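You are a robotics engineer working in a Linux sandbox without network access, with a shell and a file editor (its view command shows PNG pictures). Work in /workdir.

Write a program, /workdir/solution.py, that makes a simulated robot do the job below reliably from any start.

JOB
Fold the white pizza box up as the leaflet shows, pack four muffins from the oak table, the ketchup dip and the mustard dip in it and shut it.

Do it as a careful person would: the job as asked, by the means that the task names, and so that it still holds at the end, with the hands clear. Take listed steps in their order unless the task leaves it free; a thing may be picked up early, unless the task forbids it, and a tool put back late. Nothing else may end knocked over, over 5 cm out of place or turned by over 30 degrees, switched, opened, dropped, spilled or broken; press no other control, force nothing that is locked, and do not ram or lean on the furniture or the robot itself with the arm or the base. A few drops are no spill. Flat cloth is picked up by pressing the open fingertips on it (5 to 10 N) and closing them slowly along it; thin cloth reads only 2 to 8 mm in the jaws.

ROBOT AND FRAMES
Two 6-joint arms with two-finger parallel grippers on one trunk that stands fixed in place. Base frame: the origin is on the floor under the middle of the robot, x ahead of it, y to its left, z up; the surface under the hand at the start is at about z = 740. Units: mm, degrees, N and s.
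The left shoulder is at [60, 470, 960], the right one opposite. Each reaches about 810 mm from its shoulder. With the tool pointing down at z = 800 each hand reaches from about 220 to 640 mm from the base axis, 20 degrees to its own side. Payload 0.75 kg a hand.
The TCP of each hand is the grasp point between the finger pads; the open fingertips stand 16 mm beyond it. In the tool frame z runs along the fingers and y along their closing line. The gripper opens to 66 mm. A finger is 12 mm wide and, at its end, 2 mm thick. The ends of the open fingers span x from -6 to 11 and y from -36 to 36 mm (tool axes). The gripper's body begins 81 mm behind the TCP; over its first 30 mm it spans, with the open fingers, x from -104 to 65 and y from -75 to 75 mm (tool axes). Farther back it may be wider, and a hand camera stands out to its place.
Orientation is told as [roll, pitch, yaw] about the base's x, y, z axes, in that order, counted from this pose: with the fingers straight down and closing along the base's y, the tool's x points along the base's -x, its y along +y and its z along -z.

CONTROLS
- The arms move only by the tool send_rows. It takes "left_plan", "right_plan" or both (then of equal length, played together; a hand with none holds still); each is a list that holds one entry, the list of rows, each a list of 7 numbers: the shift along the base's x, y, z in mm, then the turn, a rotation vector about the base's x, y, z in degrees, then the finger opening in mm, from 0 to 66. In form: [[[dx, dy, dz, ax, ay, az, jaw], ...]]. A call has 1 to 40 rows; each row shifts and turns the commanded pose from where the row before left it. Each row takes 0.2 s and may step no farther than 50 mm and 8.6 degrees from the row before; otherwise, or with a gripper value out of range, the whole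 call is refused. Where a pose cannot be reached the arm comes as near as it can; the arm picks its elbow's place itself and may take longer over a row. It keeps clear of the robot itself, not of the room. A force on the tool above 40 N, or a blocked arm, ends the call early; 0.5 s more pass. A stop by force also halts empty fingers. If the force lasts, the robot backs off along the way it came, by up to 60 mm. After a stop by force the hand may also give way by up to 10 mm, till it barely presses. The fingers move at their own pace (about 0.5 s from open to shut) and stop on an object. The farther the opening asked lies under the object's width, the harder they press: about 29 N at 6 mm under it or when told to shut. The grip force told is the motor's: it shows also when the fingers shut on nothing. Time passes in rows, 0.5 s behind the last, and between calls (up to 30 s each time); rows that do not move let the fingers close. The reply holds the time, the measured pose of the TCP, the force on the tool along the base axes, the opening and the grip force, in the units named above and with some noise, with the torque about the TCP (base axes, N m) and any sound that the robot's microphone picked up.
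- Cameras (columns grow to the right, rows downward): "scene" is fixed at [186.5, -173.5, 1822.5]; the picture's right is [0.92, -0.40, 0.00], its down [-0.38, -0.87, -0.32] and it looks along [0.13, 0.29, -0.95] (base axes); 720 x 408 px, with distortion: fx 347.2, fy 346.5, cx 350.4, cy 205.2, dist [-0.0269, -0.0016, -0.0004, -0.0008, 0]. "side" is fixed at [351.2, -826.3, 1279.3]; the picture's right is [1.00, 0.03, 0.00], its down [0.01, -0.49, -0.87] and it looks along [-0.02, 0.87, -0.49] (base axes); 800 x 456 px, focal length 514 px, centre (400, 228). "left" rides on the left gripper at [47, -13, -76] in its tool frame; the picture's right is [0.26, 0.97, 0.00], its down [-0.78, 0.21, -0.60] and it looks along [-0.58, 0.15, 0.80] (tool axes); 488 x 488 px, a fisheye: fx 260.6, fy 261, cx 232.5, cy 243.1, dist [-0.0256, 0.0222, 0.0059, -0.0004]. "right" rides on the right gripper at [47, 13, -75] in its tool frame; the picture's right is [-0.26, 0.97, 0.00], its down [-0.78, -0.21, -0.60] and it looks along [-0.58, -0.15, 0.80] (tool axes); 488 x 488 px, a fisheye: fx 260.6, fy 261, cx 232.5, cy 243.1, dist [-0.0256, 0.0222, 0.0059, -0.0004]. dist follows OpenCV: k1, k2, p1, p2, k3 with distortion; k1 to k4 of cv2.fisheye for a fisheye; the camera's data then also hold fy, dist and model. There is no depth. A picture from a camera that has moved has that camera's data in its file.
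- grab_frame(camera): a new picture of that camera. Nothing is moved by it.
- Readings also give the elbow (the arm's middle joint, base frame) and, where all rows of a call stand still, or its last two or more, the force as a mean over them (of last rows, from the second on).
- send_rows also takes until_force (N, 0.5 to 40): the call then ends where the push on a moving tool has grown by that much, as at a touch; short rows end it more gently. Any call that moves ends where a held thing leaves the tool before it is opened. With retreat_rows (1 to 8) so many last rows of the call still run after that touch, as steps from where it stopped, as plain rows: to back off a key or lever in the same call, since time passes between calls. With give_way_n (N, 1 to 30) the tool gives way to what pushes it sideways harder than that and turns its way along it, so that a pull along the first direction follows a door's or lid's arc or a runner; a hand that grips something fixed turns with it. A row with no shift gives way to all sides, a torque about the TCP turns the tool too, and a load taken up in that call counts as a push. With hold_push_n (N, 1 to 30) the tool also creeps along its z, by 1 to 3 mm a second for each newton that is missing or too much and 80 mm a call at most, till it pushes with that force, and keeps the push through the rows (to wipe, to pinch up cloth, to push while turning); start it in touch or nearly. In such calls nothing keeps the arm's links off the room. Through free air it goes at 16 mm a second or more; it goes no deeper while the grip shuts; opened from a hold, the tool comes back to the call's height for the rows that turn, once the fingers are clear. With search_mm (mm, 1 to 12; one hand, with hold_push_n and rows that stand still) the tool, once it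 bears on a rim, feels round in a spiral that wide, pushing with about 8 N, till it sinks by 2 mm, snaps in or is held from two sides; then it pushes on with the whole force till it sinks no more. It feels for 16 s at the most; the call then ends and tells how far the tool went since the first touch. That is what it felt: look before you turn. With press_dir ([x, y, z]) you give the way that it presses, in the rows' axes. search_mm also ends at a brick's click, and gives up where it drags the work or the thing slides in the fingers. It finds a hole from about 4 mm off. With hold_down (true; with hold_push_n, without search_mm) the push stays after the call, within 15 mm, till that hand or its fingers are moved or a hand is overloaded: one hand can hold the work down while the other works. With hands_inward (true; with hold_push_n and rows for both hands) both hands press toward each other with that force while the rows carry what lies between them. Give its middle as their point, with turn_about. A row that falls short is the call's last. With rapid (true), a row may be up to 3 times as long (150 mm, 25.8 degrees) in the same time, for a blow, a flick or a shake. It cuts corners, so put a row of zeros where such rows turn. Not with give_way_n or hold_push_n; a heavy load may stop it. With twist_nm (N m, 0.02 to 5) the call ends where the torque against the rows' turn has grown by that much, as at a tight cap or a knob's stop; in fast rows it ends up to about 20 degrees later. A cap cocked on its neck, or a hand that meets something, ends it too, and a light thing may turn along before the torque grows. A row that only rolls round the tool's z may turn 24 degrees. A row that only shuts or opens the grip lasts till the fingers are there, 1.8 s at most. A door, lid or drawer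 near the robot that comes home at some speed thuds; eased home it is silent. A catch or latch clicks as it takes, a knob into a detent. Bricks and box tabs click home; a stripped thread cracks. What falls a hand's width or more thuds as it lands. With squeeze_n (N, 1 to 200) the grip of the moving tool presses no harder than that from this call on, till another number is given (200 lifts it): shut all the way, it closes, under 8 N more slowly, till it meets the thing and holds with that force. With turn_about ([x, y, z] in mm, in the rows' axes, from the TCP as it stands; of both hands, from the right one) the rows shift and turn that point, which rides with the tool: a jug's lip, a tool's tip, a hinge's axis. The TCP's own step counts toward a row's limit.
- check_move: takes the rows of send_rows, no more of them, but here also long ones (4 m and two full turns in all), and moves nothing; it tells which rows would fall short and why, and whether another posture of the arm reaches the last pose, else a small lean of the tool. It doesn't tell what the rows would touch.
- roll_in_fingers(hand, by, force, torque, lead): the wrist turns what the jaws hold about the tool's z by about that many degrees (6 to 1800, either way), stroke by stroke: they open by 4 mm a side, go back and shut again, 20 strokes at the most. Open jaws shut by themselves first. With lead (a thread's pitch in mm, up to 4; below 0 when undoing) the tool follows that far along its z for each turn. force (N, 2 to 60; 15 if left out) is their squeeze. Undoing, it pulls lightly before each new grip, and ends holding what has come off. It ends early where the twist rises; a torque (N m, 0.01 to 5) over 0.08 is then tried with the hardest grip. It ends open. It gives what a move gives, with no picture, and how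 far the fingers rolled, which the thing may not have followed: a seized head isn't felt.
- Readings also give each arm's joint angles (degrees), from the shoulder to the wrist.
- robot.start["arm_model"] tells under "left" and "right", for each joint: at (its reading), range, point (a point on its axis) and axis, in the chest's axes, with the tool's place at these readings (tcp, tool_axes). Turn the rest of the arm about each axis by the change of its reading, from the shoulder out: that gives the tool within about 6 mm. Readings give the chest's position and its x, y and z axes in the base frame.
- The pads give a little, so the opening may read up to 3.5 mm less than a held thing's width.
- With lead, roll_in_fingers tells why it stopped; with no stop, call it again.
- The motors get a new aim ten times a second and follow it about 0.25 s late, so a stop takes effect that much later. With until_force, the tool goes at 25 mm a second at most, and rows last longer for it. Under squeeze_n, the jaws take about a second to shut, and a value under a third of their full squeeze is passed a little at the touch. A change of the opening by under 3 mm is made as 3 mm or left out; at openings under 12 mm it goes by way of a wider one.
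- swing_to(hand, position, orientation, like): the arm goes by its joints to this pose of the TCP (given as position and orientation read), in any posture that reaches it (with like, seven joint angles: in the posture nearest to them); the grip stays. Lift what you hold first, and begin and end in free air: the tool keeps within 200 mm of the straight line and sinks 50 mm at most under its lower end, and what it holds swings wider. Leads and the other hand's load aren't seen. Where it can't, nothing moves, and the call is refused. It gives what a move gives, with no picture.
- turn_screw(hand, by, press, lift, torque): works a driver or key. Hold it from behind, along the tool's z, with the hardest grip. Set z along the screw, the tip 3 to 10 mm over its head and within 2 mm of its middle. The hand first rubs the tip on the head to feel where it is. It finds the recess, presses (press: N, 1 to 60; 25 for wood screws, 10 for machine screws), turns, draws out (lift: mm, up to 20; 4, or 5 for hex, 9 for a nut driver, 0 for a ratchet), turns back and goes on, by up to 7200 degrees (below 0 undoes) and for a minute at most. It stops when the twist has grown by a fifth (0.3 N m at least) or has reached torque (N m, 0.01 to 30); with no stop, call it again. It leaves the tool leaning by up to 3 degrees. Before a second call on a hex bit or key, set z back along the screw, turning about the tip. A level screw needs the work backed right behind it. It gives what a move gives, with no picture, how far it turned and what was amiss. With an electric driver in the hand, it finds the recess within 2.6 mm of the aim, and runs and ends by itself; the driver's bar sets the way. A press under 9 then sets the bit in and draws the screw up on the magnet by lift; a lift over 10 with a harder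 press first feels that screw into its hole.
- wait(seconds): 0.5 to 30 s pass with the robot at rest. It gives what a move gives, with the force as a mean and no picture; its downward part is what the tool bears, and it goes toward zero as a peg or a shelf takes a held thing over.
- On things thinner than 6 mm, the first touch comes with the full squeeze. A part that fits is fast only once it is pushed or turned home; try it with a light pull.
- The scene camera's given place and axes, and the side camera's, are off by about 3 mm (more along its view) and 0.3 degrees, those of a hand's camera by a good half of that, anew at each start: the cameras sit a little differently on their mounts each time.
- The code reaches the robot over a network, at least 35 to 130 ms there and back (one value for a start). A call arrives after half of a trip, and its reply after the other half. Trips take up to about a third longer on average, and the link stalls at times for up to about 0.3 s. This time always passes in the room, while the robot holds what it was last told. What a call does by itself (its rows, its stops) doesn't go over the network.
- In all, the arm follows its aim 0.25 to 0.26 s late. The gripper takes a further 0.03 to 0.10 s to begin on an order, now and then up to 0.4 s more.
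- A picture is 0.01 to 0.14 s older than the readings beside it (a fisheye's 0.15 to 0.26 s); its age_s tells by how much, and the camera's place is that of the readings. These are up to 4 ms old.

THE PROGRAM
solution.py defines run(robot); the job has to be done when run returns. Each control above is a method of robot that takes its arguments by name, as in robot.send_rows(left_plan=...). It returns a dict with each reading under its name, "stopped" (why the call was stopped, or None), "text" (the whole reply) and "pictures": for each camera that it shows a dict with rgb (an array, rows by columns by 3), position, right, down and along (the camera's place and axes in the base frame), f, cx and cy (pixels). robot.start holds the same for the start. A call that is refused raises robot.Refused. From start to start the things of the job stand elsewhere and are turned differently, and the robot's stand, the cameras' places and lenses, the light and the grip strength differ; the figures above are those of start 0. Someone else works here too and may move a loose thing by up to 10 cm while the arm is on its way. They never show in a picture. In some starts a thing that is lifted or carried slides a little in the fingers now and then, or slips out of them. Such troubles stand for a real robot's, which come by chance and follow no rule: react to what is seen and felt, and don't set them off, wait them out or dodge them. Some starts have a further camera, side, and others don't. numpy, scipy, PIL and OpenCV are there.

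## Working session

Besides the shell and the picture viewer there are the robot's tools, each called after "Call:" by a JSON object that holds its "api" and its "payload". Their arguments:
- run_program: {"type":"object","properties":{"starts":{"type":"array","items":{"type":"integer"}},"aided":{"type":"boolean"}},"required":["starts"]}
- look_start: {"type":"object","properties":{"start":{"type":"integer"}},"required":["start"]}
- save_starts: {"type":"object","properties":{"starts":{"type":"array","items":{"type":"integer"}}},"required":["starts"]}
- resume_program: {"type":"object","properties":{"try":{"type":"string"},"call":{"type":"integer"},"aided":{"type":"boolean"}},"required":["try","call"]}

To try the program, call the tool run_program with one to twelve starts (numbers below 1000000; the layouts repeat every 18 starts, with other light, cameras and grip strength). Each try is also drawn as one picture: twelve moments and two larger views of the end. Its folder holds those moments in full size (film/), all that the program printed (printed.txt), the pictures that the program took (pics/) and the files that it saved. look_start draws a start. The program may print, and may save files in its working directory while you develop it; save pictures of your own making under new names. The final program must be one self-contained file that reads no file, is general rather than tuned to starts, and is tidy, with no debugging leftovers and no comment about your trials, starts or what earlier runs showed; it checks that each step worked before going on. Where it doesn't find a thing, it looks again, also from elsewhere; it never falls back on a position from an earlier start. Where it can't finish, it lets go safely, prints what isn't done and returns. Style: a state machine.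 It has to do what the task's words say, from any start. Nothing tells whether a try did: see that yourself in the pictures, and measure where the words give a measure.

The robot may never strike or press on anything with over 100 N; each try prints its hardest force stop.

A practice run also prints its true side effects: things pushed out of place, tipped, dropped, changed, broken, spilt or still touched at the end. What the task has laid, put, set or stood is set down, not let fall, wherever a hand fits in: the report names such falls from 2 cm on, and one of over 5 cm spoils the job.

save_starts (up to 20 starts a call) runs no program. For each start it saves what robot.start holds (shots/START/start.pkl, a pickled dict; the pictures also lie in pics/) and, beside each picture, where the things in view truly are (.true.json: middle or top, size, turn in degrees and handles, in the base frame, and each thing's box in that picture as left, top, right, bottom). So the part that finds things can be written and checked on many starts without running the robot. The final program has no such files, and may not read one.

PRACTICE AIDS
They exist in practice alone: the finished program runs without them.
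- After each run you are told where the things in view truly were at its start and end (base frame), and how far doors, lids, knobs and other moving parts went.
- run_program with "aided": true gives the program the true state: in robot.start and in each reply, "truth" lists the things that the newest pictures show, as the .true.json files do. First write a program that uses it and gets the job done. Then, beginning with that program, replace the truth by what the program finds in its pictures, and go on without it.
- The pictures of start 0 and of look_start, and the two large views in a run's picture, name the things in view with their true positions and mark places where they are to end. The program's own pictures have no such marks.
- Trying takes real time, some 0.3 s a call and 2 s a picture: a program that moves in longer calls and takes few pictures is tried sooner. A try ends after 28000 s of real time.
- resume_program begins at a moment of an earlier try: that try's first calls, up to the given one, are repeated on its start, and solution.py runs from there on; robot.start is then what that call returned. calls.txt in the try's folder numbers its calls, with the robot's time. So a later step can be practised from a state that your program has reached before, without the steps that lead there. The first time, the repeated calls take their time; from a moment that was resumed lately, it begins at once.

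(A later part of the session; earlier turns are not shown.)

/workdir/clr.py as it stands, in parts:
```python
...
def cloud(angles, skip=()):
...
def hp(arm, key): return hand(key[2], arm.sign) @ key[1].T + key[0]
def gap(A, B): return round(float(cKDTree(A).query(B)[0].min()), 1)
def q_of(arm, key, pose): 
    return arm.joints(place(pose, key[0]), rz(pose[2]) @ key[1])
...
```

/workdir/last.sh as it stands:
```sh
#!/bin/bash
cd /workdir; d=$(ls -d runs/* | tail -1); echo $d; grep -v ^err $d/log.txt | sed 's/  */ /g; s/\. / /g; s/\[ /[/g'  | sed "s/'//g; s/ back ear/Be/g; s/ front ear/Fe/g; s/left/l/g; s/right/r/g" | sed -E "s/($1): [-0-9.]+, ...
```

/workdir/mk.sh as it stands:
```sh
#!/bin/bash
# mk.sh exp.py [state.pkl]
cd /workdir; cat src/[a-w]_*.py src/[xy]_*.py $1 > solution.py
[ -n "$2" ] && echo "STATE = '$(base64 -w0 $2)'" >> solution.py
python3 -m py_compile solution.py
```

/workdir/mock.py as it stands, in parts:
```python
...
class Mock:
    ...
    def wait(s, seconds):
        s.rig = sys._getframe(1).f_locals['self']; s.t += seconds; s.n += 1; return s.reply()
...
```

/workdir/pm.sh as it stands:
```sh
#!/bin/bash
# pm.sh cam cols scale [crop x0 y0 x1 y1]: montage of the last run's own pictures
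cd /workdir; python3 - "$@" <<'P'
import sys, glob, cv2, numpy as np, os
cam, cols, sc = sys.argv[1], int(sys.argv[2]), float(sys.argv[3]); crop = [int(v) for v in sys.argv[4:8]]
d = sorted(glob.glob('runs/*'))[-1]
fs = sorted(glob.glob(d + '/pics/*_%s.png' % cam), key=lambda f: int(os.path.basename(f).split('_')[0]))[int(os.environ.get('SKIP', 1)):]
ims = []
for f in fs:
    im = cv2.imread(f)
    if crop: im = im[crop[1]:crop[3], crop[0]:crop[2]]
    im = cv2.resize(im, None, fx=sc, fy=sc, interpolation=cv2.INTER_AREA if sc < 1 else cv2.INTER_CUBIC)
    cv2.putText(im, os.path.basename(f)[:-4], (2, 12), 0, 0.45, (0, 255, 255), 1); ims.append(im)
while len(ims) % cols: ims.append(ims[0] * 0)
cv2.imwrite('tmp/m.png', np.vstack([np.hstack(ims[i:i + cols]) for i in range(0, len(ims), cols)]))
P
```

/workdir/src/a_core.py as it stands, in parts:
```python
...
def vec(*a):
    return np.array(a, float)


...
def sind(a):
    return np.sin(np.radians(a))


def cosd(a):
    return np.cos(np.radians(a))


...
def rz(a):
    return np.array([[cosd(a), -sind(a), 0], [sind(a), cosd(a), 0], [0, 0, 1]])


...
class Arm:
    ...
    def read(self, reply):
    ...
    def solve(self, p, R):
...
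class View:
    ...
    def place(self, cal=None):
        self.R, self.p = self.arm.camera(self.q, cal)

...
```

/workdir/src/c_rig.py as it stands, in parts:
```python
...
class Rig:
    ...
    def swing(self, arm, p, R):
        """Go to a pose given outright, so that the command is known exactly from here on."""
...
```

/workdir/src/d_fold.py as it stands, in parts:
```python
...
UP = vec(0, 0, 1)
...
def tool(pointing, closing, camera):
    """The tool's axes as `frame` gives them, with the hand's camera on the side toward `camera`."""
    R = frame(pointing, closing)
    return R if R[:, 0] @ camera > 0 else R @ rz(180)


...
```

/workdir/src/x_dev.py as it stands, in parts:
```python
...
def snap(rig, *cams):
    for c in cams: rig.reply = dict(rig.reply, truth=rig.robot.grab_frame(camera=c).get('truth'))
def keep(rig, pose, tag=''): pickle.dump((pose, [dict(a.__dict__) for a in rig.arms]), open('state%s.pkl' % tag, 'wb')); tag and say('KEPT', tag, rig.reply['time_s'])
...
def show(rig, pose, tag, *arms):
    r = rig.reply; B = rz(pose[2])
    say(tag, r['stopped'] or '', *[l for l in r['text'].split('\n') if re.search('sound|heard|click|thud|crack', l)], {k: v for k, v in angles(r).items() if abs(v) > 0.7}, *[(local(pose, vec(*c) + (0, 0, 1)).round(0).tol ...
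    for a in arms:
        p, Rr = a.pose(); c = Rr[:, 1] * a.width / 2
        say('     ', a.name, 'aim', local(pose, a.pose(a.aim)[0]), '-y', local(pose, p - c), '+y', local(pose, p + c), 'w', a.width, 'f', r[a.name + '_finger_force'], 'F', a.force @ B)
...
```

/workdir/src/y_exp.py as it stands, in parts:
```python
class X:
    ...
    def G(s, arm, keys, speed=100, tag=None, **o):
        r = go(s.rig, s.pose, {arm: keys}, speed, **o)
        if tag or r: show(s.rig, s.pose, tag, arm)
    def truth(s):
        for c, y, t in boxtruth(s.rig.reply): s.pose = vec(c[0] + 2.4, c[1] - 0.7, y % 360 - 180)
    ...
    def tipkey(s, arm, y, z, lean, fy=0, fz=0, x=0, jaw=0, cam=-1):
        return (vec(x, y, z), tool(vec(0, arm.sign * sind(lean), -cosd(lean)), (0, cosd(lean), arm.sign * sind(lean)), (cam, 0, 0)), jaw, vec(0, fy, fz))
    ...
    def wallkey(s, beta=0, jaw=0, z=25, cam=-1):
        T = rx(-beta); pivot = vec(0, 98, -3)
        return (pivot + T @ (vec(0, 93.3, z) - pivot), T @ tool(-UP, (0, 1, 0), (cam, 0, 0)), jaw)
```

View /workdir/tmp/m.png

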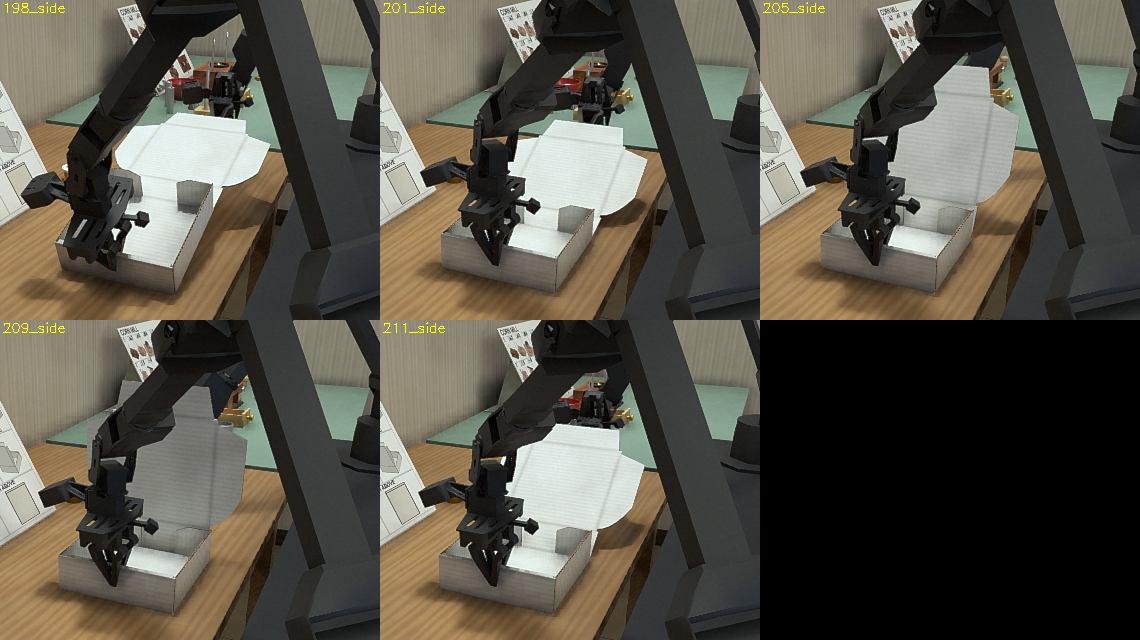

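```bash
cd /workdir
cat > tmp/c2.py <<'EOF'
exec(open('/workdir/clr.py').read())
def wing(s, e, a, jaw, cam, tau=15, d=143, w=36, out=0):
    u = vec(0, -cosd(e), sind(e)); n = vec(0, sind(e), cosd(e)); X = vec(s, 0, 0)
    rad = X * cosd(a) + n * sind(a); nn = n * cosd(a) - X * sind(a)
    z = -u * cosd(tau) - rad * sind(tau)
    return (vec(86.8 * s, -96.6, -1.5) + (56.8 + d) * u + w * rad - out * z, tool(z, nn, cam * rad), jaw)
base = {('side', 1): 90, ('side', -1): 90, 'front': 90, 'rim': 90, 'inner': 90, **{('ear', a, b): 90 for a in (1, -1) for b in (1, -1)}}
for pose in (vec(396, 31, -1), vec(385, 0, 0)):
  for s in (1, -1):
    for cam in (1, -1):
      for e, tau in ((35, 15), (50, 15), (50, 0)):
        out = []
        for a in (0, 50, 100, 130, 150):
            k = wing(s, e, a, 3, cam, tau); q = q_of(R, k, pose)
            g = gap(cloud({**base, 'back': e}, [('wing', s)]), hp(R, k))
            out.append(('X' if q is None else '%d/%d/%d' % tuple(q[3:])) + ' g%d' % g)
        print(pose, s, cam, e, tau, out)
EOF
python3 tmp/c2.py
```

```text
[396.  31.  -1.] 1 1 35 15 ['56/80/158 g28', '47/70/118 g28', '50/51/67 g15', '62/41/25 g1', '76/39/-7 g0']
[396.  31.  -1.] 1 1 50 15 ['X g28', '30/75/141 g28', '24/57/97 g15', '28/43/65 g1', '36/36/36 g0']
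[396.  31.  -1.] 1 1 50 0 ['X g15', '44/58/128 g10', '45/56/78 g1', '46/54/46 g0', '47/53/24 g0']
[396.  31.  -1.] 1 -1 35 15 ['56/80/-20 g19', '47/71/-60 g15', '49/51/-110 g10', '62/41/-153 g2', 'X g0']
[396.  31.  -1.] 1 -1 50 15 ['42/81/0 g19', '30/77/-37 g15', '24/57/-80 g10', '27/43/-113 g2', '36/35/-141 g0']
[396.  31.  -1.] 1 -1 50 0 ['45/59/-4 g2', '44/59/-49 g1', '45/56/-100 g2', '46/54/-132 g0', '48/52/-155 g0']
[396.  31.  -1.] -1 1 35 15 ['120/44/-79 g28', '82/29/14 g28', '58/44/81 g15', '57/54/106 g1', '59/60/120 g0']
[396.  31.  -1.] -1 1 50 15 ['71/16/-15 g28', '22/30/83 g28', '27/49/122 g15', '35/56/141 g1', '40/60/153 g0']
[396.  31.  -1.] -1 1 50 0 ['59/37/-11 g15', '55/39/45 g10', '53/41/96 g1', '53/42/123 g0', '54/43/141 g0']
[396.  31.  -1.] -1 -1 35 15 ['124/44/98 g19', '82/28/-163 g17', '57/45/-95 g15', '57/55/-71 g2', '59/60/-57 g0']
[396.  31.  -1.] -1 -1 50 15 ['72/14/164 g19', '21/30/-93 g17', '27/49/-55 g15', '34/57/-37 g2', '40/60/-25 g0']
[396.  31.  -1.] -1 -1 50 0 ['59/37/169 g2', '54/38/-132 g7', '52/41/-81 g5', '52/43/-54 g0', '53/43/-37 g0']
[385.   0.   0.] 1 1 35 15 ['54/82/155 g28', '46/72/114 g28', '50/53/63 g15', '62/45/21 g1', '74/43/-10 g0']
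[385.   0.   0.] 1 1 50 15 ['X g28', '30/75/137 g28', '26/57/92 g15', '30/44/59 g1', '39/37/30 g0']
[385.   0.   0.] 1 1 50 0 ['45/60/170 g15', '45/60/123 g10', '46/57/73 g1', '47/56/41 g0', '48/55/19 g0']
[385.   0.   0.] 1 -1 35 15 ['54/82/-23 g19', '46/72/-63 g15', '49/53/-115 g10', '62/44/-157 g2', '74/42/169 g0']
[385.   0.   0.] 1 -1 50 15 ['41/82/-3 g19', '30/76/-41 g15', '25/57/-85 g10', '30/44/-119 g2', '39/37/-148 g0']
[385.   0.   0.] 1 -1 50 0 ['45/61/-8 g2', '44/60/-54 g1', '45/57/-104 g2', '47/56/-137 g0', '48/55/-159 g0']
[385.   0.   0.] -1 1 35 15 ['109/48/-78 g28', '77/34/11 g28', '56/48/77 g15', '55/58/102 g1', '56/63/117 g0']
[385.   0.   0.] -1 1 50 15 ['70/21/-19 g28', '26/32/75 g28', '29/50/117 g15', '35/58/136 g1', '40/61/148 g0']
[385.   0.   0.] -1 1 50 0 ['58/42/-16 g15', '55/42/40 g10', '53/44/91 g1', '53/45/118 g0', '54/46/136 g0']
[385.   0.   0.] -1 -1 35 15 ['111/48/99 g19', '77/33/-165 g17', '55/48/-100 g15', '54/58/-75 g2', '56/63/-61 g0']
[385.   0.   0.] -1 -1 50 15 ['71/20/160 g19', '25/31/-101 g17', '28/50/-61 g15', '34/58/-42 g2', '39/62/-30 g0']
[385.   0.   0.] -1 -1 50 0 ['58/41/164 g2', '54/42/-137 g7', '52/45/-86 g5', '52/46/-59 g0', '53/47/-42 g0']
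```

```bash
cd /workdir && cat > tmp/c3.py <<'EOF'
src2 = open('/workdir/tmp/c2.py').read(); exec(src2[:src2.index('base =')])
for cam in (1, -1):
  for tau in (10, 20, 30, 40, 55):
    for d, w in ((143, 38), (148, 40), (130, 38)):
        out = []
        for a in (120, 130, 140, 150):
            k = wing(1, 0, a, 3, cam, tau, d, w); P = hp(R, k)
            dd = -P[:, 1] - 153.4
            inside = (np.abs(P[:, 0]) < np.interp(dd, (183, 184, 231), (87, 82, 71))) & (dd < 231)
            out.append(round(P[inside, 2].min(), 1) if inside.any() else 99)
        print(cam, tau, d, w, out)
EOF
python3 tmp/c3.py
```

```text
1 10 143 38 [np.float64(2.3), np.float64(-3.7), np.float64(-9.5), np.float64(-25.2)]
1 10 148 40 [np.float64(4.0), np.float64(-2.1), np.float64(-8.3), np.float64(-14.2)]
1 10 130 38 [np.float64(-24.5), np.float64(-37.1), np.float64(-48.6), np.float64(-58.7)]
1 20 143 38 [np.float64(13.4), np.float64(3.5), np.float64(-14.6), np.float64(-32.2)]
1 20 148 40 [np.float64(15.1), np.float64(7.7), np.float64(-4.2), np.float64(-24.1)]
1 20 130 38 [np.float64(-9.4), np.float64(-23.7), np.float64(-37.4), np.float64(-49.9)]
1 30 143 38 [np.float64(23.3), np.float64(9.7), np.float64(-9.3), np.float64(-28.1)]
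1 30 148 40 [np.float64(25.0), np.float64(16.3), np.float64(-3.8), np.float64(-23.8)]
1 30 130 38 [np.float64(5.8), np.float64(-10.3), np.float64(-26.1), np.float64(-41.2)]
1 40 143 38 [np.float64(26.6), np.float64(11.7), np.float64(-7.7), np.float64(-26.8)]
1 40 148 40 [np.float64(28.3), np.float64(17.6), np.float64(-2.7), np.float64(-22.9)]
1 40 130 38 [np.float64(20.6), np.float64(2.8), np.float64(-15.1), np.float64(-32.6)]
1 55 143 38 [np.float64(27.4), np.float64(21.0), np.float64(0.1), np.float64(-20.8)]
1 55 148 40 [np.float64(29.2), np.float64(25.0), np.float64(4.2), np.float64(-17.6)]
1 55 130 38 [np.float64(27.4), np.float64(21.0), np.float64(0.1), np.float64(-20.8)]
-1 10 143 38 [np.float64(5.7), np.float64(-0.6), np.float64(-7.0), np.float64(-25.5)]
-1 10 148 40 [np.float64(7.4), np.float64(0.9), np.float64(-5.7), np.float64(-12.2)]
-1 10 130 38 [np.float64(-23.4), np.float64(-31.8), np.float64(-44.2), np.float64(-55.2)]
-1 20 143 38 [np.float64(16.6), np.float64(3.1), np.float64(-14.9), np.float64(-32.5)]
-1 20 148 40 [np.float64(18.4), np.float64(10.6), np.float64(-4.5), np.float64(-24.4)]
-1 20 130 38 [np.float64(-3.7), np.float64(-18.7), np.float64(-33.2), np.float64(-46.7)]
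-1 30 143 38 [np.float64(26.2), np.float64(9.4), np.float64(-9.6), np.float64(-28.3)]
-1 30 148 40 [np.float64(27.9), np.float64(15.9), np.float64(-4.1), np.float64(-24.1)]
-1 30 130 38 [np.float64(11.0), np.float64(-5.7), np.float64(-22.2), np.float64(-38.1)]
-1 40 143 38 [np.float64(26.6), np.float64(11.3), np.float64(-8.0), np.float64(-27.1)]
-1 40 148 40 [np.float64(28.3), np.float64(17.3), np.float64(-3.0), np.float64(-23.2)]
-1 40 130 38 [np.float64(25.2), np.float64(6.9), np.float64(-11.7), np.float64(-29.9)]
-1 55 143 38 [np.float64(27.4), np.float64(23.5), np.float64(2.7), np.float64(-18.8)]
-1 55 148 40 [np.float64(29.2), np.float64(25.0), np.float64(4.0), np.float64(-17.8)]
-1 55 130 38 [np.float64(27.4), np.float64(23.5), np.float64(2.7), np.float64(-18.8)]
```

```bash
cd /workdir && cat >> src/y_exp.py <<'EOF'
    def wing(x, s, e, top=150, back=88, tau=25, d=146, w=39, hold=20):
        def key(a, jaw, out=0):
            u = vec(0, -cosd(e), sind(e)); n = vec(0, sind(e), cosd(e)); Xs = vec(s, 0, 0)
            rad = Xs * cosd(a) + n * sind(a); nn = n * cosd(a) - Xs * sind(a)
            z = -u * cosd(tau) - rad * sind(tau)
            return (vec(86.8 * s, -96.6, -1.5) + (56.8 + d) * u + w * rad - out * z, tool(z, nn, rad), jaw)
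        R = x.R
        k = key(0, 60, 110); x.rig.swing(R, place(x.pose, k[0]), rz(x.pose[2]) @ k[1])
        x.G(R, [key(0, 60, 50), key(0, 60)], 120, 'at')
        x.G(R, [key(0, 20), key(0, 6), key(0, 0), key(0, 0), key(0, 0)], 50, 'grip')
        x.G(R, [key(a, 0) for a in range(10, 91, 10)], 80, '90')
        x.G(R, [key(a, 0) for a in (*range(100, top, 10), top, top)], 80, 'top'); x.rig.wait(hold); show(x.rig, x.pose, 'held'); snap(x.rig, 'side')
        x.G(R, [key(a, 0) for a in (*range(top, back, -10), back)] + [key(back, 15), key(back, 30), key(back, 30, 110)], 80, 'free')
EOF
cat > exp.py <<'EOF'
def run(robot):
    x = X(robot); L, R = x.L, x.R; x.truth()
    k = lambda *a, **kw: x.tipkey(R, *a, **kw)
    x.G(R, [k(-420, 130, 60), k(-420, 230, 60)], 120)
    x.wing(1, 35); snap(x.rig, 'side')
    x.wing(-1, 35); snap(x.rig, 'side')
    keep(x.rig, x.pose)
EOF
./mk.sh exp.py runs/056_start4/state.pkl && python3 mock.py
```

```text
Traceback (most recent call last):
  File "/workdir/mock.py", line 55, in <module>
    G['run'](M); print('ok', M.n, 'calls', round(M.t), 's')
    ~~~~~~~~^^^
  File "solution.py", line 808, in run
    x.wing(1, 35); snap(x.rig, 'side')
    ~~~~~~^^^^^^^
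  File "solution.py", line 798, in wing
    k = key(0, 60, 110); x.rig.swing(R, place(x.pose, k[0]), rz(x.pose[2]) @ k[1])
                         ~~~~~~~~~~~^^^^^^^^^^^^^^^^^^^^^^^^^^^^^^^^^^^^^^^^^^^^^^
  File "solution.py", line 557, in swing
    p, R = arm.cmd = arm.links(arm.aim + arm.lead(arm.aim))[2:]
                                         ~~~~~~~~^^^^^^^^^
  File "solution.py", line 158, in lead
    lever = np.hypot(*(self.links(q)[1] - self.shoulder)[:2]) / 400
                       ~~~~~~~~~~^^^
  File "solution.py", line 110, in links
    upper = rz(self.sign * q[0]) @ ry(q[1])
                           ~^^^
TypeError: 'NoneType' object is not subscriptable
```

Call:
{"api": "resume_program", "payload": {"try": "056_start4", "call": 164, "aided": true}}

```text
start 4: the program crashed; ended at 545 s after 2 calls; force stops 0; side effects: sale box front is still touched; sale box inner is still touched; picture: runs/057_start4/film.png
truly, at the start (base frame, mm): white pizza box middle [400.0, 115.0, 741.0], turned 175.0 degrees; muffin middle [606.0, 378.0, 756.0], turned 129.0 degrees; white pizza box inside top [400.0, 113.0, 743.0], turned 175.0 degrees; muffin middle [495.0, 370.0, 756.0], turned 60.0 degrees; muffin middle [330.0, 407.0, 756.0], turned -29.0 degrees; muffin middle [416.0, 418.0, 756.0], turned 14.0 degrees; ketchup dip middle [380.0, -469.0, 755.0], turned 65.0 degrees; mustard dip middle [643.0, -231.0, 755.0], turned -150.0 degrees; white pizza box inner wall middle [417.0, 303.0, 741.0], turned to -0.0 degrees (shut 90.0, open 0.0); white pizza box wall top middle [414.0, 271.0, 741.0], turned to -0.0 degrees (shut 90.0, open 0.0); white pizza box front wall middle [411.0, 240.0, 741.0], turned to -0.0 degrees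 (shut 90.0, open 0.0); white pizza box right front ear middle [291.0, 247.0, 741.0], turned to -0.0 degrees (shut 90.0, open 0.0); white pizza box right back ear middle [270.0, 3.0, 741.0], turned to 0.0 degrees (shut 90.0, open 0.0); white pizza box right lid wing middle [270.0, -124.0, 741.0], turned to 0.0 degrees (shut 90.0, open 0.0); white pizza box left front ear middle [530.0, 227.0, 741.0], turned to -0.0 degrees (shut 90.0, open 0.0); white pizza box back wall middle [389.0, -10.0, 741.0], turned to -0.0 degrees (shut 90.0, open 0.0)
truly, at the end (base frame, mm): white pizza box middle [396.0, 30.0, 741.0], turned 179.0 degrees; muffin middle [606.0, 378.0, 756.0], turned 129.0 degrees; white pizza box inside top [396.0, 29.0, 743.0], turned 179.0 degrees; muffin middle [495.0, 370.0, 756.0], turned 60.0 degrees; muffin middle [330.0, 407.0, 756.0], turned -29.0 degrees; muffin middle [416.0, 418.0, 756.0], turned 14.0 degrees; ketchup dip middle [380.0, -469.0, 755.0], turned 65.0 degrees; mustard dip middle [643.0, -231.0, 755.0], turned -150.0 degrees; white pizza box inner wall middle [397.0, 120.0, 770.0], turned to 89.8 degrees (shut 90.0, open 0.0); white pizza box front wall middle [397.0, 127.0, 770.0], turned to 90.2 degrees (shut 90.0, open 0.0); white pizza box wall top middle [397.0, 123.0, 798.0], turned to 90.7 degrees (shut 90.0, open 0.0); white pizza box right front ear middle [334.0, 124.0, 770.0], turned to 89.7 degrees (shut 90.0, open 0.0); white pizza box left side middle [488.0, 29.0, 770.0], turned to 89.3 degrees (shut 90.0, open 0.0); white pizza box right side middle [304.0, 31.0, 770.0], turned to 89.3 degrees (shut 90.0, open 0.0); white pizza box lid flap middle [392.0, -283.0, 893.0], turned to 0.9 degrees (shut 90.0, open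 0.0); white pizza box left back ear middle [457.0, -64.0, 770.0], turned to 88.9 degrees (shut 90.0, open 0.0)
truly, parts that move: white pizza box inner wall turns from 90 (shut) to 0 (open) degrees: -0 at the start, -0 to 89.8 on the way, 89.8 at the end; white pizza box wall top turns from 90 (shut) to 0 (open) degrees: -0 at the start, -0 to 91.4 on the way, 90.7 at the end; white pizza box front wall turns from 90 (shut) to 0 (open) degrees: -0 at the start, -0 to 90.3 on the way, 90.2 at the end; white pizza box right front ear turns from 90 (shut) to 0 (open) degrees: -0 at the start, -0 to 89.9 on the way, 89.7 at the end; white pizza box right back ear turns from 90 (shut) to 0 (open) degrees: 0 at the start, 0 to 90.1 on the way, 90.1 at the end; white pizza box right lid wing turns from 90 (shut) to 0 (open) degrees: 0 at the start, 0 to 0 on the way, 0 at the end; white pizza box left front ear turns from 90 (shut) to 0 (open) degrees: -0 at the start, -0 to 89.9 on the way, 89.7 at the end; white pizza box back wall turns from 90 (shut) to 0 (open) degrees: -0 at the start, -0 to 90.4 on the way, 90.4 at the end
Traceback (most recent call last):
  File "solution.py", line 808, in run
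    x.wing(1, 35); snap(x.rig, 'side')
    ~~~~~~^^^^^^^
  File "solution.py", line 798, in wing
    k = key(0, 60, 110); x.rig.swing(R, place(x.pose, k[0]), rz(x.pose[2]) @ k[1])
                         ~~~~~~~~~~~^^^^^^^^^^^^^^^^^^^^^^^^^^^^^^^^^^^^^^^^^^^^^^
  File "solution.py", line 557, in swing
    p, R = arm.cmd = arm.links(arm.aim + arm.lead(arm.aim))[2:]
                                         ~~~~~~~~^^^^^^^^^
  File "solution.py", line 158, in lead
    lever = np.hypot(*(self.links(q)[1] - self.shoulder)[:2]) / 400
                       ~~~~~~~~~~^^^
  File "solution.py", line 110, in links
    upper = rz(self.sign * q[0]) @ ry(q[1])
                           ~^^^
TypeError: 'NoneType' object is not subscriptable
```

```bash
cd /workdir && ./last.sh '[lr][FB]e|wall top|inner wall|front wall'; ./pm.sh side 2 1.3 300 0 680 320
```

```text
runs/057_start4
166 544.7 s send_rowsTraceback (most recent call last):
  File "<stdin>", line 12, in <module>
    return _nx.concatenate(arrs, 0, dtype=dtype, casting=casting)
           ~~~~~~~~~~~~~~~^^^^^^^^^^^^^^^^^^^^^^^^^^^^^^^^^^^^^^^
ValueError: need at least one array to concatenate
```

View /workdir/tmp/m.png

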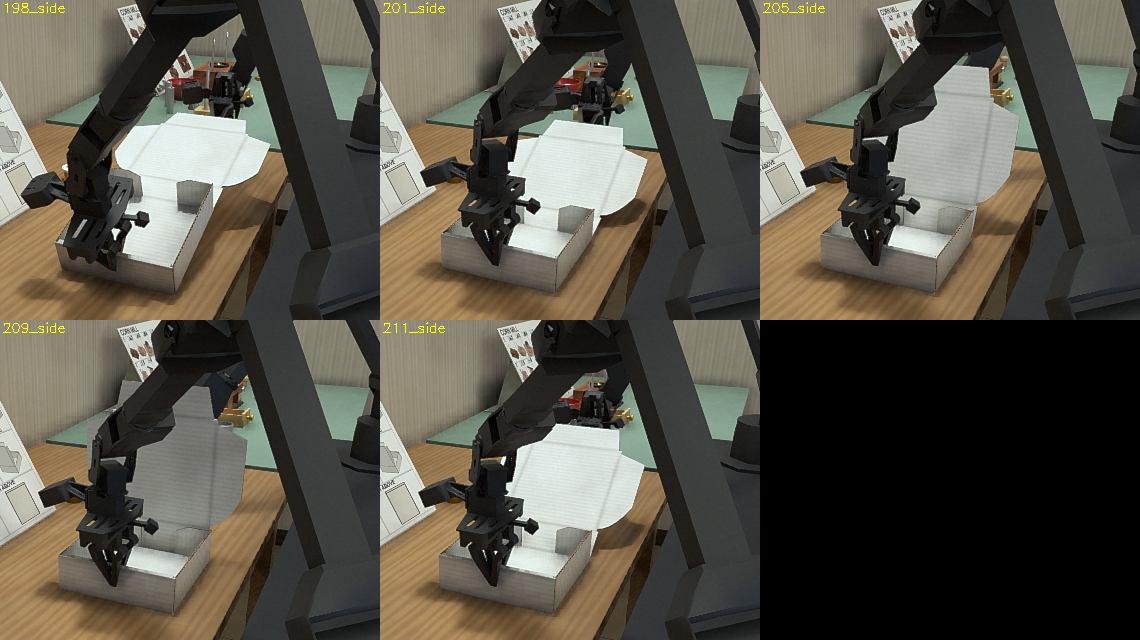

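```bash
cd /workdir && cat > tmp/c3.py <<'EOF'
src2 = open('/workdir/tmp/c2.py').read(); exec(src2[:src2.index('base =')])
for pose in (vec(396, 31, -1), vec(385, 0, 0), vec(385, 0, 12), vec(385, 0, -12)):
  for s, cam in ((1, 1), (1, -1), (-1, 1)):
      for e, tau in ((35, 25), (35, 18)):
        out = []
        for a, o in ((0, 70), (0, 0), (50, 0), (100, 0), (150, 0), (88, 70)):
            k = wing(s, e, a, 3, cam, tau, 146, 39, o); q = R.solve(place(pose, k[0]), rz(pose[2]) @ k[1])
            out.append(('X' if q is None else '%d/%d/%d/%d' % tuple(q[2:])))
        print(pose, s, cam, e, tau, out)
EOF
python3 tmp/c3.py; python3 - <<'EOF'
import pickle
d = pickle.load(open('/workdir/shots/4/start.pkl','rb'))
print([(j['range']) for j in d['arm_model']['right']['joints']] if 'joints' in d['arm_model']['right'] else d['arm_model']['right'])
EOF
```

```text
[396.  31.  -1.] 1 1 35 25 ['49/51/103/169', '62/53/93/164', '72/38/79/127', '99/35/49/82', '124/81/26/-9', '89/31/67/96']
[396.  31.  -1.] 1 1 35 18 ['65/52/93/163', '72/55/84/160', '80/44/73/121', '101/45/51/72', '121/77/36/-7', '93/40/66/87']
[396.  31.  -1.] 1 -1 35 25 ['44/52/104/-8', '58/53/94/-13', '69/38/80/-51', '98/34/50/-95', '125/82/25/170', '88/31/67/-82']
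[396.  31.  -1.] 1 -1 35 18 ['61/52/94/-14', '69/54/85/-17', '77/44/74/-57', '100/45/51/-106', '122/78/35/172', '92/39/66/-90']
[396.  31.  -1.] -1 1 35 25 ['171/113/37/-69', '164/149/44/-97', '146/60/16/43', '126/40/46/101', '115/49/68/130', '128/33/53/97']
[396.  31.  -1.] -1 1 35 18 ['166/94/45/-59', '160/128/43/-84', '147/77/25/21', '130/52/45/88', '120/55/63/124', '132/44/53/84']
[385.   0.   0.] 1 1 35 25 ['51/50/106/166', '65/51/95/161', '76/37/80/123', '102/36/51/77', '127/80/30/-12', '92/31/69/91']
[385.   0.   0.] 1 1 35 18 ['66/50/96/161', '74/53/86/157', '83/43/74/117', '104/45/53/67', '123/75/39/-10', '96/40/68/83']
[385.   0.   0.] 1 -1 35 25 ['46/50/107/-11', '61/51/96/-17', '73/37/81/-55', '102/35/51/-100', '128/81/29/167', '91/31/69/-86']
[385.   0.   0.] 1 -1 35 18 ['62/50/96/-17', '71/53/87/-21', '80/43/75/-60', '103/45/53/-110', '125/76/39/169', '95/39/68/-95']
[385.   0.   0.] -1 1 35 25 ['173/89/50/-63', '168/134/48/-94', '151/62/21/35', '130/40/49/95', '117/46/70/126', '131/33/57/91']
[385.   0.   0.] -1 1 35 18 ['166/79/55/-60', '164/115/47/-82', '151/74/30/18', '134/50/48/83', '123/53/65/120', '135/43/58/78']
[385.   0.  12.] 1 1 35 25 ['X', 'X', '37/35/101/126', '81/33/64/72', '109/65/42/-6', '66/30/82/87']
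[385.   0.  12.] 1 1 35 18 ['X', '16/53/110/176', '49/40/92/121', '81/40/66/66', '103/62/51/-4', '69/37/82/82']
[385.   0.  12.] 1 -1 35 25 ['X', 'X', '31/35/103/-51', '81/33/64/-106', '110/66/42/173', '65/30/83/-90']
[385.   0.  12.] 1 -1 35 18 ['X', 'X', '45/40/93/-56', '81/40/66/-112', '105/62/51/174', '68/37/82/-96']
[385.   0.  12.] -1 1 35 25 ['153/75/61/-70', '151/96/53/-81', '139/58/38/17', '115/35/61/84', '97/38/83/124', '116/32/67/75']
[385.   0.  12.] -1 1 35 18 ['146/67/64/-63', '146/84/55/-71', '137/61/46/10', '118/43/61/76', '103/44/78/120', '118/40/69/66']
[385.   0. -12.] 1 1 35 25 ['90/51/89/155', '96/56/80/153', '101/42/66/123', '120/38/39/86', '142/108/18/-26', '112/33/57/99']
[385.   0. -12.] 1 1 35 18 ['99/54/81/152', '103/60/72/149', '107/50/61/116', '122/51/40/71', '140/96/28/-19', '117/43/56/88']
[385.   0. -12.] 1 -1 35 25 ['87/51/89/-23', '94/56/80/-26', '99/42/67/-55', '119/37/39/-91', '143/110/17/152', '111/32/58/-78']
[385.   0. -12.] 1 -1 35 18 ['97/54/81/-26', '101/59/73/-29', '105/49/61/-62', '121/50/40/-106', '141/97/27/160', '116/42/56/-89']
[385.   0. -12.] -1 1 35 25 ['177/-92/43/-158', '171/-149/47/-113', '154/-35/8/162', '140/41/36/115', '134/58/58/128', '140/26/46/120']
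[385.   0. -12.] -1 1 35 18 ['178/-116/6/-161', '171/-176/41/-103', '157/89/5/32', '145/57/33/98', '140/66/53/121', '146/40/44/104']
{'at': [61.89, 27.01, 0.0, 51.2, 0.03, 102.61, 61.85], 'range': [[-175.0, 175.0], [-104.0, 70.0], [0.0, 0.0], [2.0, 178.0], [-175.0, 175.0], [-105.0, 126.0], [-175.0, 175.0]], 'point': [[60.0, -470.0, -48.0], [60.0, -470.0, 0.0], [60.0, -470.0, 0.0], [149.2, -303.0, 240.2], [241.4, -130.4, 281.1], [287.5, -44.0, 301.6], [286.8, -45.3, 196.8]], 'axis': [[0.0, 0.0, 1.0], [-0.8821, 0.4712, 0.0], [0.0, 0.0, 0.0], [-0.8821, 0.4712, 0.0], [0.4612, 0.8634, 0.2044], [-0.8821, 0.4711, 0.0005], [-0.0072, -0.0123, -0.9999]], 'slides': [False, False, False, False, False, False, False], 'tcp': [286.2, -46.5, 101.8], 'tool_axes': [[-1.0, 0.0001, 0.0064], [0.0, 0.9999, -0.0123], [-0.0064, -0.0123, -0.9999]]}
```

```bash
cd /workdir && cat >> src/y_exp.py <<'EOF'
    def shift(x, to):
        x.pose = vec(*to); x.G(x.L, [x.wallkey()] * 2, 50, 'shift'); x.truth()
EOF
sed -i 's/k = key(0, 60, 110); x.rig.swing/k = key(0, 60, 80); x.rig.swing/; s/key(back, 30, 110)/key(back, 30, 90)/' src/y_exp.py
cat > exp.py <<'EOF'
def run(robot):
    x = X(robot); L, R = x.L, x.R; x.truth()
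    k = lambda *a, **kw: x.tipkey(R, *a, **kw)
    x.G(R, [k(-420, 130, 60), k(-420, 230, 60)], 120)
    x.shift((385, 20, -6))
    x.wing(1, 35); snap(x.rig, 'side')
    x.shift((385, 20, 6))
    x.wing(-1, 35); snap(x.rig, 'side')
    keep(x.rig, x.pose)
EOF
./mk.sh exp.py runs/056_start4/state.pkl && python3 mock.py
```

```text
ok 18 calls 90 s
```

Call:
{"api": "resume_program", "payload": {"try": "056_start4", "call": 164, "aided": true}}

```text
start 4: the program ran to its end; ended at 637 s after 22 calls; force stops 0; side effects: sale box front is still touched; sale box inner is still touched; picture: runs/058_start4/film.png
truly, at the start (base frame, mm): white pizza box middle [400.0, 115.0, 741.0], turned 175.0 degrees; muffin middle [606.0, 378.0, 756.0], turned 129.0 degrees; white pizza box inside top [400.0, 113.0, 743.0], turned 175.0 degrees; muffin middle [495.0, 370.0, 756.0], turned 60.0 degrees; muffin middle [330.0, 407.0, 756.0], turned -29.0 degrees; muffin middle [416.0, 418.0, 756.0], turned 14.0 degrees; ketchup dip middle [380.0, -469.0, 755.0], turned 65.0 degrees; mustard dip middle [643.0, -231.0, 755.0], turned -150.0 degrees; white pizza box inner wall middle [417.0, 303.0, 741.0], turned to -0.0 degrees (shut 90.0, open 0.0); white pizza box wall top middle [414.0, 271.0, 741.0], turned to -0.0 degrees (shut 90.0, open 0.0); white pizza box front wall middle [411.0, 240.0, 741.0], turned to -0.0 degrees (shut 90.0, open 0.0); white pizza box right front ear middle [291.0, 247.0, 741.0], turned to -0.0 degrees (shut 90.0, open 0.0); white pizza box right back ear middle [270.0, 3.0, 741.0], turned to 0.0 degrees (shut 90.0, open 0.0); white pizza box right lid wing middle [270.0, -124.0, 741.0], turned to 0.0 degrees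 (shut 90.0, open 0.0); white pizza box left front ear middle [530.0, 227.0, 741.0], turned to -0.0 degrees (shut 90.0, open 0.0); white pizza box back wall middle [389.0, -10.0, 741.0], turned to -0.0 degrees (shut 90.0, open 0.0)
truly, at the end (base frame, mm): white pizza box middle [382.0, 21.0, 746.0], turned -174.0 degrees; muffin middle [606.0, 378.0, 756.0], turned 129.0 degrees; white pizza box inside top [382.0, 19.0, 748.0], turned -174.0 degrees; muffin middle [495.0, 370.0, 756.0], turned 60.0 degrees; muffin middle [330.0, 407.0, 756.0], turned -29.0 degrees; muffin middle [416.0, 418.0, 756.0], turned 14.0 degrees; ketchup dip middle [380.0, -469.0, 755.0], turned 65.0 degrees; mustard dip middle [643.0, -231.0, 755.0], turned -150.0 degrees; white pizza box inner wall middle [373.0, 110.0, 777.0], turned to 90.7 degrees (shut 90.0, open 0.0); white pizza box front wall middle [373.0, 117.0, 777.0], turned to 89.6 degrees (shut 90.0, open 0.0); white pizza box wall top middle [374.0, 113.0, 805.0], turned to 89.8 degrees (shut 90.0, open 0.0); white pizza box left front ear middle [435.0, 120.0, 776.0], turned to 89.6 degrees (shut 90.0, open 0.0); white pizza box right front ear middle [311.0, 107.0, 778.0], turned to 89.6 degrees (shut 90.0, open 0.0); white pizza box left side middle [474.0, 30.0, 773.0], turned to 89.3 degrees (shut 90.0, open 0.0); white pizza box lid flap middle [418.0, -293.0, 889.0], turned to -13.1 degrees (shut 90.0, open 0.0); white pizza box right side middle [291.0, 11.0, 777.0], turned to 89.3 degrees (shut 90.0, open 0.0)
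truly, parts that move: white pizza box inner wall turns from 90 (shut) to 0 (open) degrees: -0 at the start, -0 to 90.7 on the way, 90.7 at the end; white pizza box wall top turns from 90 (shut) to 0 (open) degrees: -0 at the start, -0 to 90.7 on the way, 89.8 at the end; white pizza box front wall turns from 90 (shut) to 0 (open) degrees: -0 at the start, -0 to 90.2 on the way, 89.6 at the end; white pizza box right front ear turns from 90 (shut) to 0 (open) degrees: -0 at the start, -0 to 89.6 on the way, 89.6 at the end; white pizza box right back ear turns from 90 (shut) to 0 (open) degrees: 0 at the start, 0 to 89.9 on the way, 89.9 at the end; white pizza box right lid wing turns from 90 (shut) to 0 (open) degrees: 0 at the start, -0.2 to 147.2 on the way, 87.9 at the end; white pizza box left front ear turns from 90 (shut) to 0 (open) degrees: -0 at the start, -0 to 89.6 on the way, 89.6 at the end; white pizza box back wall turns from 90 (shut) to 0 (open) degrees: -0 at the start, -0 to -0 on the way, -0 at the end
```

```bash
cd /workdir && ./last.sh '[lr][FB]e|wall top|inner wall|front wall|[lr] side'; ./pm.sh side 2 1.3 300 0 680 320
```

```text
runs/058_start4
shift {lid flap: 0.9, } ([-1.0, -0.0, 0.0], 0, 0)
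 l aim [0 93.3 25 ] -y [1 88.6 25.3] +y [1 97 25.3] w 8.4 f 32.7 F [-7.2 6.7 1.3]
at {lid flap: 0.9, lid: -1.0} ([-3.0, -1.0, 0.0], 0, 0)
 r aim [125.8 -262.7 114.8] -y [127.5 -247.9 146.8] +y [128.9 -282.2 97.6] w 60.0 f 0.1 F [2.5 0.7 2.4]
grip {l lid wing: 1.2, lid flap: 0.9, lid: -1.7} ([-3.0, -1.0, 0.0], 0, 0)
 r aim [125.8 -262.7 114.8] -y [127.1 -264.1 120.3] +y [127.1 -265.2 118.7] w 1.9 f 32.3 F [-0.1 -0.7 2.6]
90 {l lid wing: 87.9, lid flap: 0.9, lid: 1.5, } ([-3.0, -1.0, 0.0], 0, 0)
 r aim [86.8 -240.4 146.8] -y [86.6 -242.1 150.3] +y [88.5 -242.2 150.3] w 1.9 f 32.8 F [9.3 2.6 1.4]
top {lid flap: -21.5, l lid wing: 145.3, lid: -1.5, } ([-1.0, 1.0, 0.0], 1, 0)
 r aim [53 -251.5 130.8] -y [54.5 -253.2 133.5] +y [55.5 -252.3 134.9] w 1.9 f 33.3 F [3.3 2.3 0 ]
held {lid flap: -22.7, l lid wing: 146.9, lid: -2.7, } ([-1.0, -0.0, -1.0], 1, 0)
free {lid flap: -10.7, l lid wing: 87.8, } ([-1.0, -0.0, -1.0], 1, 0)
 r aim [89.5 -285.4 224.7] -y [73 -285.5 226.2] +y [102.6 -286.1 225.4] w 29.6 f 0.0 F [-0.3 0.6 -5 ]
shift {lid flap: -10.7, l lid wing: 87.8, lid: -1.2} ([-3.0, 1.0, 0.0], 0, 0)
 l aim [-0 93.3 25 ] -y [-0.2 90 25.2] +y [-0.1 98.4 25.2] w 8.4 f 33.5 F [6.7 -7.7 -4.2]
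at {lid flap: -10.7, lid: -1.2} ([-2.0, 1.0, 1.0], 0, 1)
 r aim [-125.8 -262.7 114.8] -y [-124.4 -280.5 90.4] +y [-124.2 -246.2 139.2] w 59.7 f 0.1 F [-5.6 -2.5 2.7]
grip {lid flap: -10.6, lid: -0.8} ([-2.0, 1.0, 1.0], 0, 1)
 r aim [-125.8 -262.7 114.8] -y [-122.8 -262.9 113.5] +y [-122.8 -261.8 115.1] w 1.9 f 32.3 F [-3.2 -3.1 3.1]
90 {r lid wing: 88.1, lid flap: -10.6, lid: -1.7, } ([-2.0, 1.0, 2.0], 0, 1)
 r aim [-86.8 -240.4 146.8] -y [-87.8 -241.2 146.3] +y [-85.9 -241.2 146.3] w 1.9 f 33.3 F [-8 -0.7 0.4]
top {r lid wing: 146.7, lid flap: -27.2, } ([-1.0, 2.0, 2.0], 1, 1)
 r aim [-53 -251.5 130.8] -y [-53.8 -253.4 131 ] +y [-52.8 -254.3 129.7] w 1.9 f 32.6 F [-11 -1.5 1 ]
held {r lid wing: 147.2, lid flap: -26.7, } ([-0.0, 3.0, 4.0], 1, 2)
free {lid flap: -13.1, r lid wing: 87.9} ([-2.0, 1.0, 4.0], 0, 2)
 r aim [-89.5 -285.4 224.7] -y [-104.4 -287.6 224.3] +y [-74.8 -286.9 225.3] w 29.6 f 0.2 F [0.2 1.2 -6.2]
186 637.2 s grab_frame
```

View /workdir/tmp/m.png

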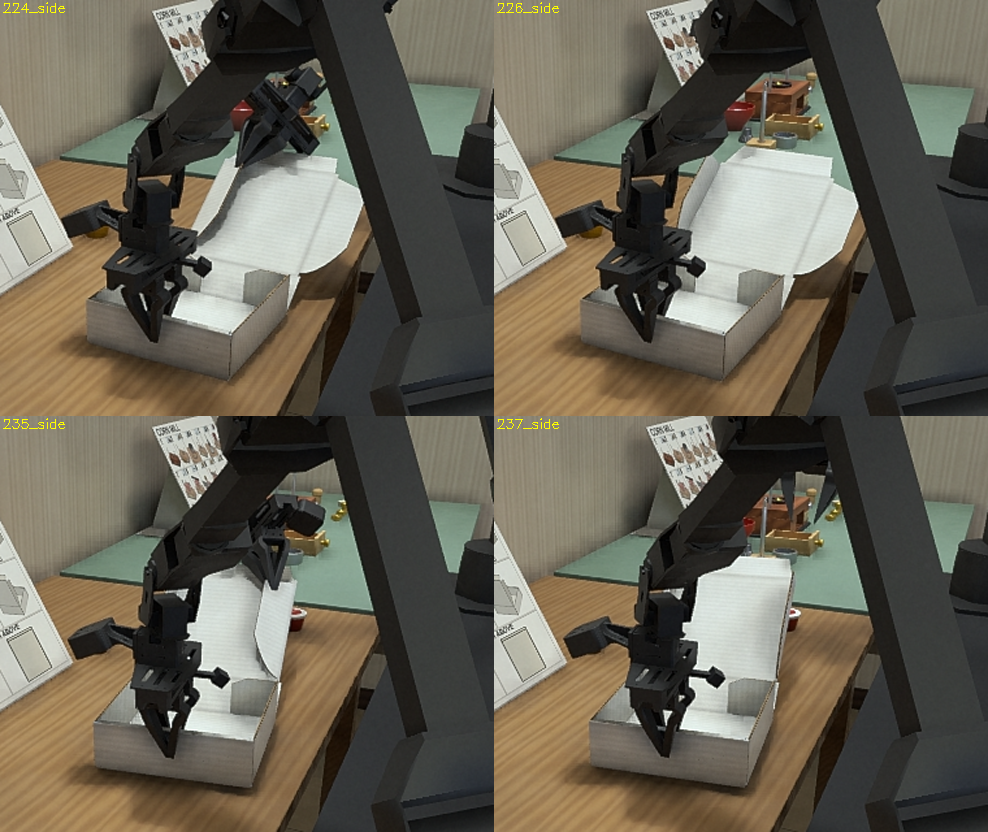

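```bash
cd /workdir
cat >> src/y_exp.py <<'EOF'
    def flap(x, e, top=110, back=62, low=15, hold=5, f0=-13, cam=-1):
        def key(f, jaw, out=0, e=None):
            e = np.interp(f, (0, 90), (E, low)) if e is None else e
            H = vec(0, -96.6 - 240.2 * cosd(e), 240.2 * sind(e) - 1.5); u = vec(0, -cosd(e + f), sind(e + f))
            return (H + (26 + out) * u, tool(-u, np.cross(u, (1, 0, 0)), (cam, 0, 0)), jaw)
        R = x.R; E = e
        k = key(f0, 60, 70); x.rig.swing(R, place(x.pose, k[0]), rz(x.pose[2]) @ k[1])
        x.G(R, [key(f0, 60, 30), key(f0, 60)], 120, 'at')
        x.G(R, [key(f0, 20), key(f0, 6), key(f0, 0), key(f0, 0), key(f0, 0)], 50, 'grip')
        x.G(R, [key(a, 0) for a in (*range(0, top, 10), top, top)], 80, 'top'); x.rig.wait(hold); show(x.rig, x.pose, 'held'); snap(x.rig, 'side')
        x.G(R, [key(a, 0, e=np.interp(a, (back, top), (E, low))) for a in (*range(top, back, -10), back)] + [key(back, 15, e=E), key(back, 40, e=E), key(back, 40, 60, e=E)], 80, 'free')
    def cup(x, eps, jaw=66, lean=50, d=None, f=0):
        c = vec(0, cosd(lean), sind(lean))
        if d is None: d = (jaw * cosd(lean) - 2 + 2.5 * sind(eps)) / cosd(eps)
        A = vec(0, -96.6, 55.3) + d * vec(0, cosd(eps), sind(eps)) + 2.5 * vec(0, -sind(eps), cosd(eps))
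        p = A - c * jaw / 2
        return x.tipkey(x.R, p[1], p[2], lean, f * sind(eps), -f * cosd(eps), jaw=jaw)
    def peg(x, y, z, lean=60, fy=0, fz=0, jaw=50):
        return (vec(0, y, z), tool(vec(0, -sind(lean), -cosd(lean)), (1, 0, 0), UP), jaw, vec(0, fy, fz))
EOF
cat > exp.py <<'EOF'
def run(robot):
    x = X(robot); L, R = x.L, x.R; x.truth()
    k = lambda *a, **kw: x.tipkey(R, *a, **kw)
    x.G(L, [(*x.wallkey(), (0, 0, -6))] * 2, 50, 'press')
    x.flap(34); snap(x.rig, 'side')
    x.G(L, [x.wallkey(), x.wallkey(0, 30), x.wallkey(0, 30, 90)], 100, 'let go'); x.truth()
    p = x.peg(130, 110); x.rig.swing(L, place(x.pose, p[0]), rz(x.pose[2]) @ p[1])
    x.G(L, [x.peg(90, 70)], 100); x.G(L, [x.peg(90, 63), x.peg(90, 63, fz=-15)], 20, 'rim')
    x.G(R, [k(-400, 230, 50), k(-380, 100, 68)], 120)
    keep(x.rig, x.pose, 'a')
    arc = lambda a, r, lean: k(-96.6 - r * cosd(a), r * sind(a) - 1.5, lean)
    x.G(R, [arc(a, r, 68) for a, r in ((26, 215), (35, 215), (45, 215), (55, 212), (65, 205), (75, 180), (85, 140))], 80, '85')
    x.G(R, [x.cup(90, 0, 62, 65), x.cup(80, 40, 55, 62), x.cup(70, 66, 50, 60, 2)], 50, '70')
    for e in (55, 45, 35, 27): x.G(R, [x.cup(e, d=60 if e > 45 else None, f=3)], 30, 'eps %d' % e)
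    snap(x.rig, 'side', 'left')
    keep(x.rig, x.pose)
EOF
./mk.sh exp.py runs/058_start4/state.pkl && python3 mock.py
```

```text
ok 19 calls 44 s
```

Call:
{"api": "resume_program", "payload": {"try": "058_start4", "call": 186, "aided": true}}

```text
start 4: the program ran to its end; ended at 686 s after 23 calls; force stops 0; side effects: sale box roll is still touched; sale box lid is still touched; picture: runs/059_start4/film.png
truly, at the start (base frame, mm): white pizza box middle [400.0, 115.0, 741.0], turned 175.0 degrees; muffin middle [606.0, 378.0, 756.0], turned 129.0 degrees; white pizza box inside top [400.0, 113.0, 743.0], turned 175.0 degrees; muffin middle [495.0, 370.0, 756.0], turned 60.0 degrees; muffin middle [330.0, 407.0, 756.0], turned -29.0 degrees; muffin middle [416.0, 418.0, 756.0], turned 14.0 degrees; ketchup dip middle [380.0, -469.0, 755.0], turned 65.0 degrees; mustard dip middle [643.0, -231.0, 755.0], turned -150.0 degrees; white pizza box inner wall middle [417.0, 303.0, 741.0], turned to -0.0 degrees (shut 90.0, open 0.0); white pizza box wall top middle [414.0, 271.0, 741.0], turned to -0.0 degrees (shut 90.0, open 0.0); white pizza box front wall middle [411.0, 240.0, 741.0], turned to -0.0 degrees (shut 90.0, open 0.0); white pizza box right front ear middle [291.0, 247.0, 741.0], turned to -0.0 degrees (shut 90.0, open 0.0); white pizza box right back ear middle [270.0, 3.0, 741.0], turned to 0.0 degrees (shut 90.0, open 0.0); white pizza box right lid wing middle [270.0, -124.0, 741.0], turned to 0.0 degrees (shut 90.0, open 0.0); white pizza box left front ear middle [530.0, 227.0, 741.0], turned to -0.0 degrees (shut 90.0, open 0.0); white pizza box back wall middle [389.0, -10.0, 741.0], turned to -0.0 degrees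 (shut 90.0, open 0.0)
truly, at the end (base frame, mm): white pizza box middle [380.0, 29.0, 741.0], turned -173.0 degrees; muffin middle [606.0, 378.0, 756.0], turned 129.0 degrees; white pizza box inside top [381.0, 27.0, 743.0], turned -173.0 degrees; muffin middle [495.0, 370.0, 756.0], turned 60.0 degrees; muffin middle [330.0, 407.0, 756.0], turned -29.0 degrees; muffin middle [416.0, 418.0, 756.0], turned 14.0 degrees; ketchup dip middle [380.0, -469.0, 755.0], turned 65.0 degrees; mustard dip middle [643.0, -231.0, 755.0], turned -150.0 degrees; white pizza box wall top middle [370.0, 121.0, 798.0], turned to 92.2 degrees (shut 90.0, open 0.0); white pizza box back wall middle [392.0, -67.0, 770.0], turned to 90.4 degrees (shut 90.0, open 0.0); white pizza box front wall middle [369.0, 124.0, 770.0], turned to 90.4 degrees (shut 90.0, open 0.0); white pizza box inner wall middle [370.0, 117.0, 770.0], turned to 87.1 degrees (shut 90.0, open 0.0); white pizza box left back ear middle [453.0, -57.0, 770.0], turned to 90.0 degrees (shut 90.0, open 0.0); white pizza box right back ear middle [329.0, -71.0, 770.0], turned to 90.0 degrees (shut 90.0, open 0.0); white pizza box lid flap middle [371.0, 105.0, 888.0], turned to 62.8 degrees (shut 90.0, open 0.0); white pizza box lid middle [383.0, 9.0, 849.0], turned to 56.0 degrees (shut 90.0, open 0.0)
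truly, parts that move: white pizza box inner wall turns from 90 (shut) to 0 (open) degrees: -0 at the start, -0 to 90.7 on the way, 87.1 at the end; white pizza box wall top turns from 90 (shut) to 0 (open) degrees: -0 at the start, -0 to 92.2 on the way, 92.2 at the end; white pizza box front wall turns from 90 (shut) to 0 (open) degrees: -0 at the start, -0 to 90.4 on the way, 90.4 at the end; white pizza box right front ear turns from 90 (shut) to 0 (open) degrees: -0 at the start, -0 to -0 on the way, -0 at the end; white pizza box right back ear turns from 90 (shut) to 0 (open) degrees: 0 at the start, 0 to 90.1 on the way, 90 at the end; white pizza box right lid wing turns from 90 (shut) to 0 (open) degrees: 0 at the start, -0.2 to 147.2 on the way, 87.9 at the end; white pizza box left front ear turns from 90 (shut) to 0 (open) degrees: -0 at the start, -0 to -0 on the way, -0 at the end; white pizza box back wall turns from 90 (shut) to 0 (open) degrees: -0 at the start, -0 to 90.4 on the way, 90.4 at the end
```

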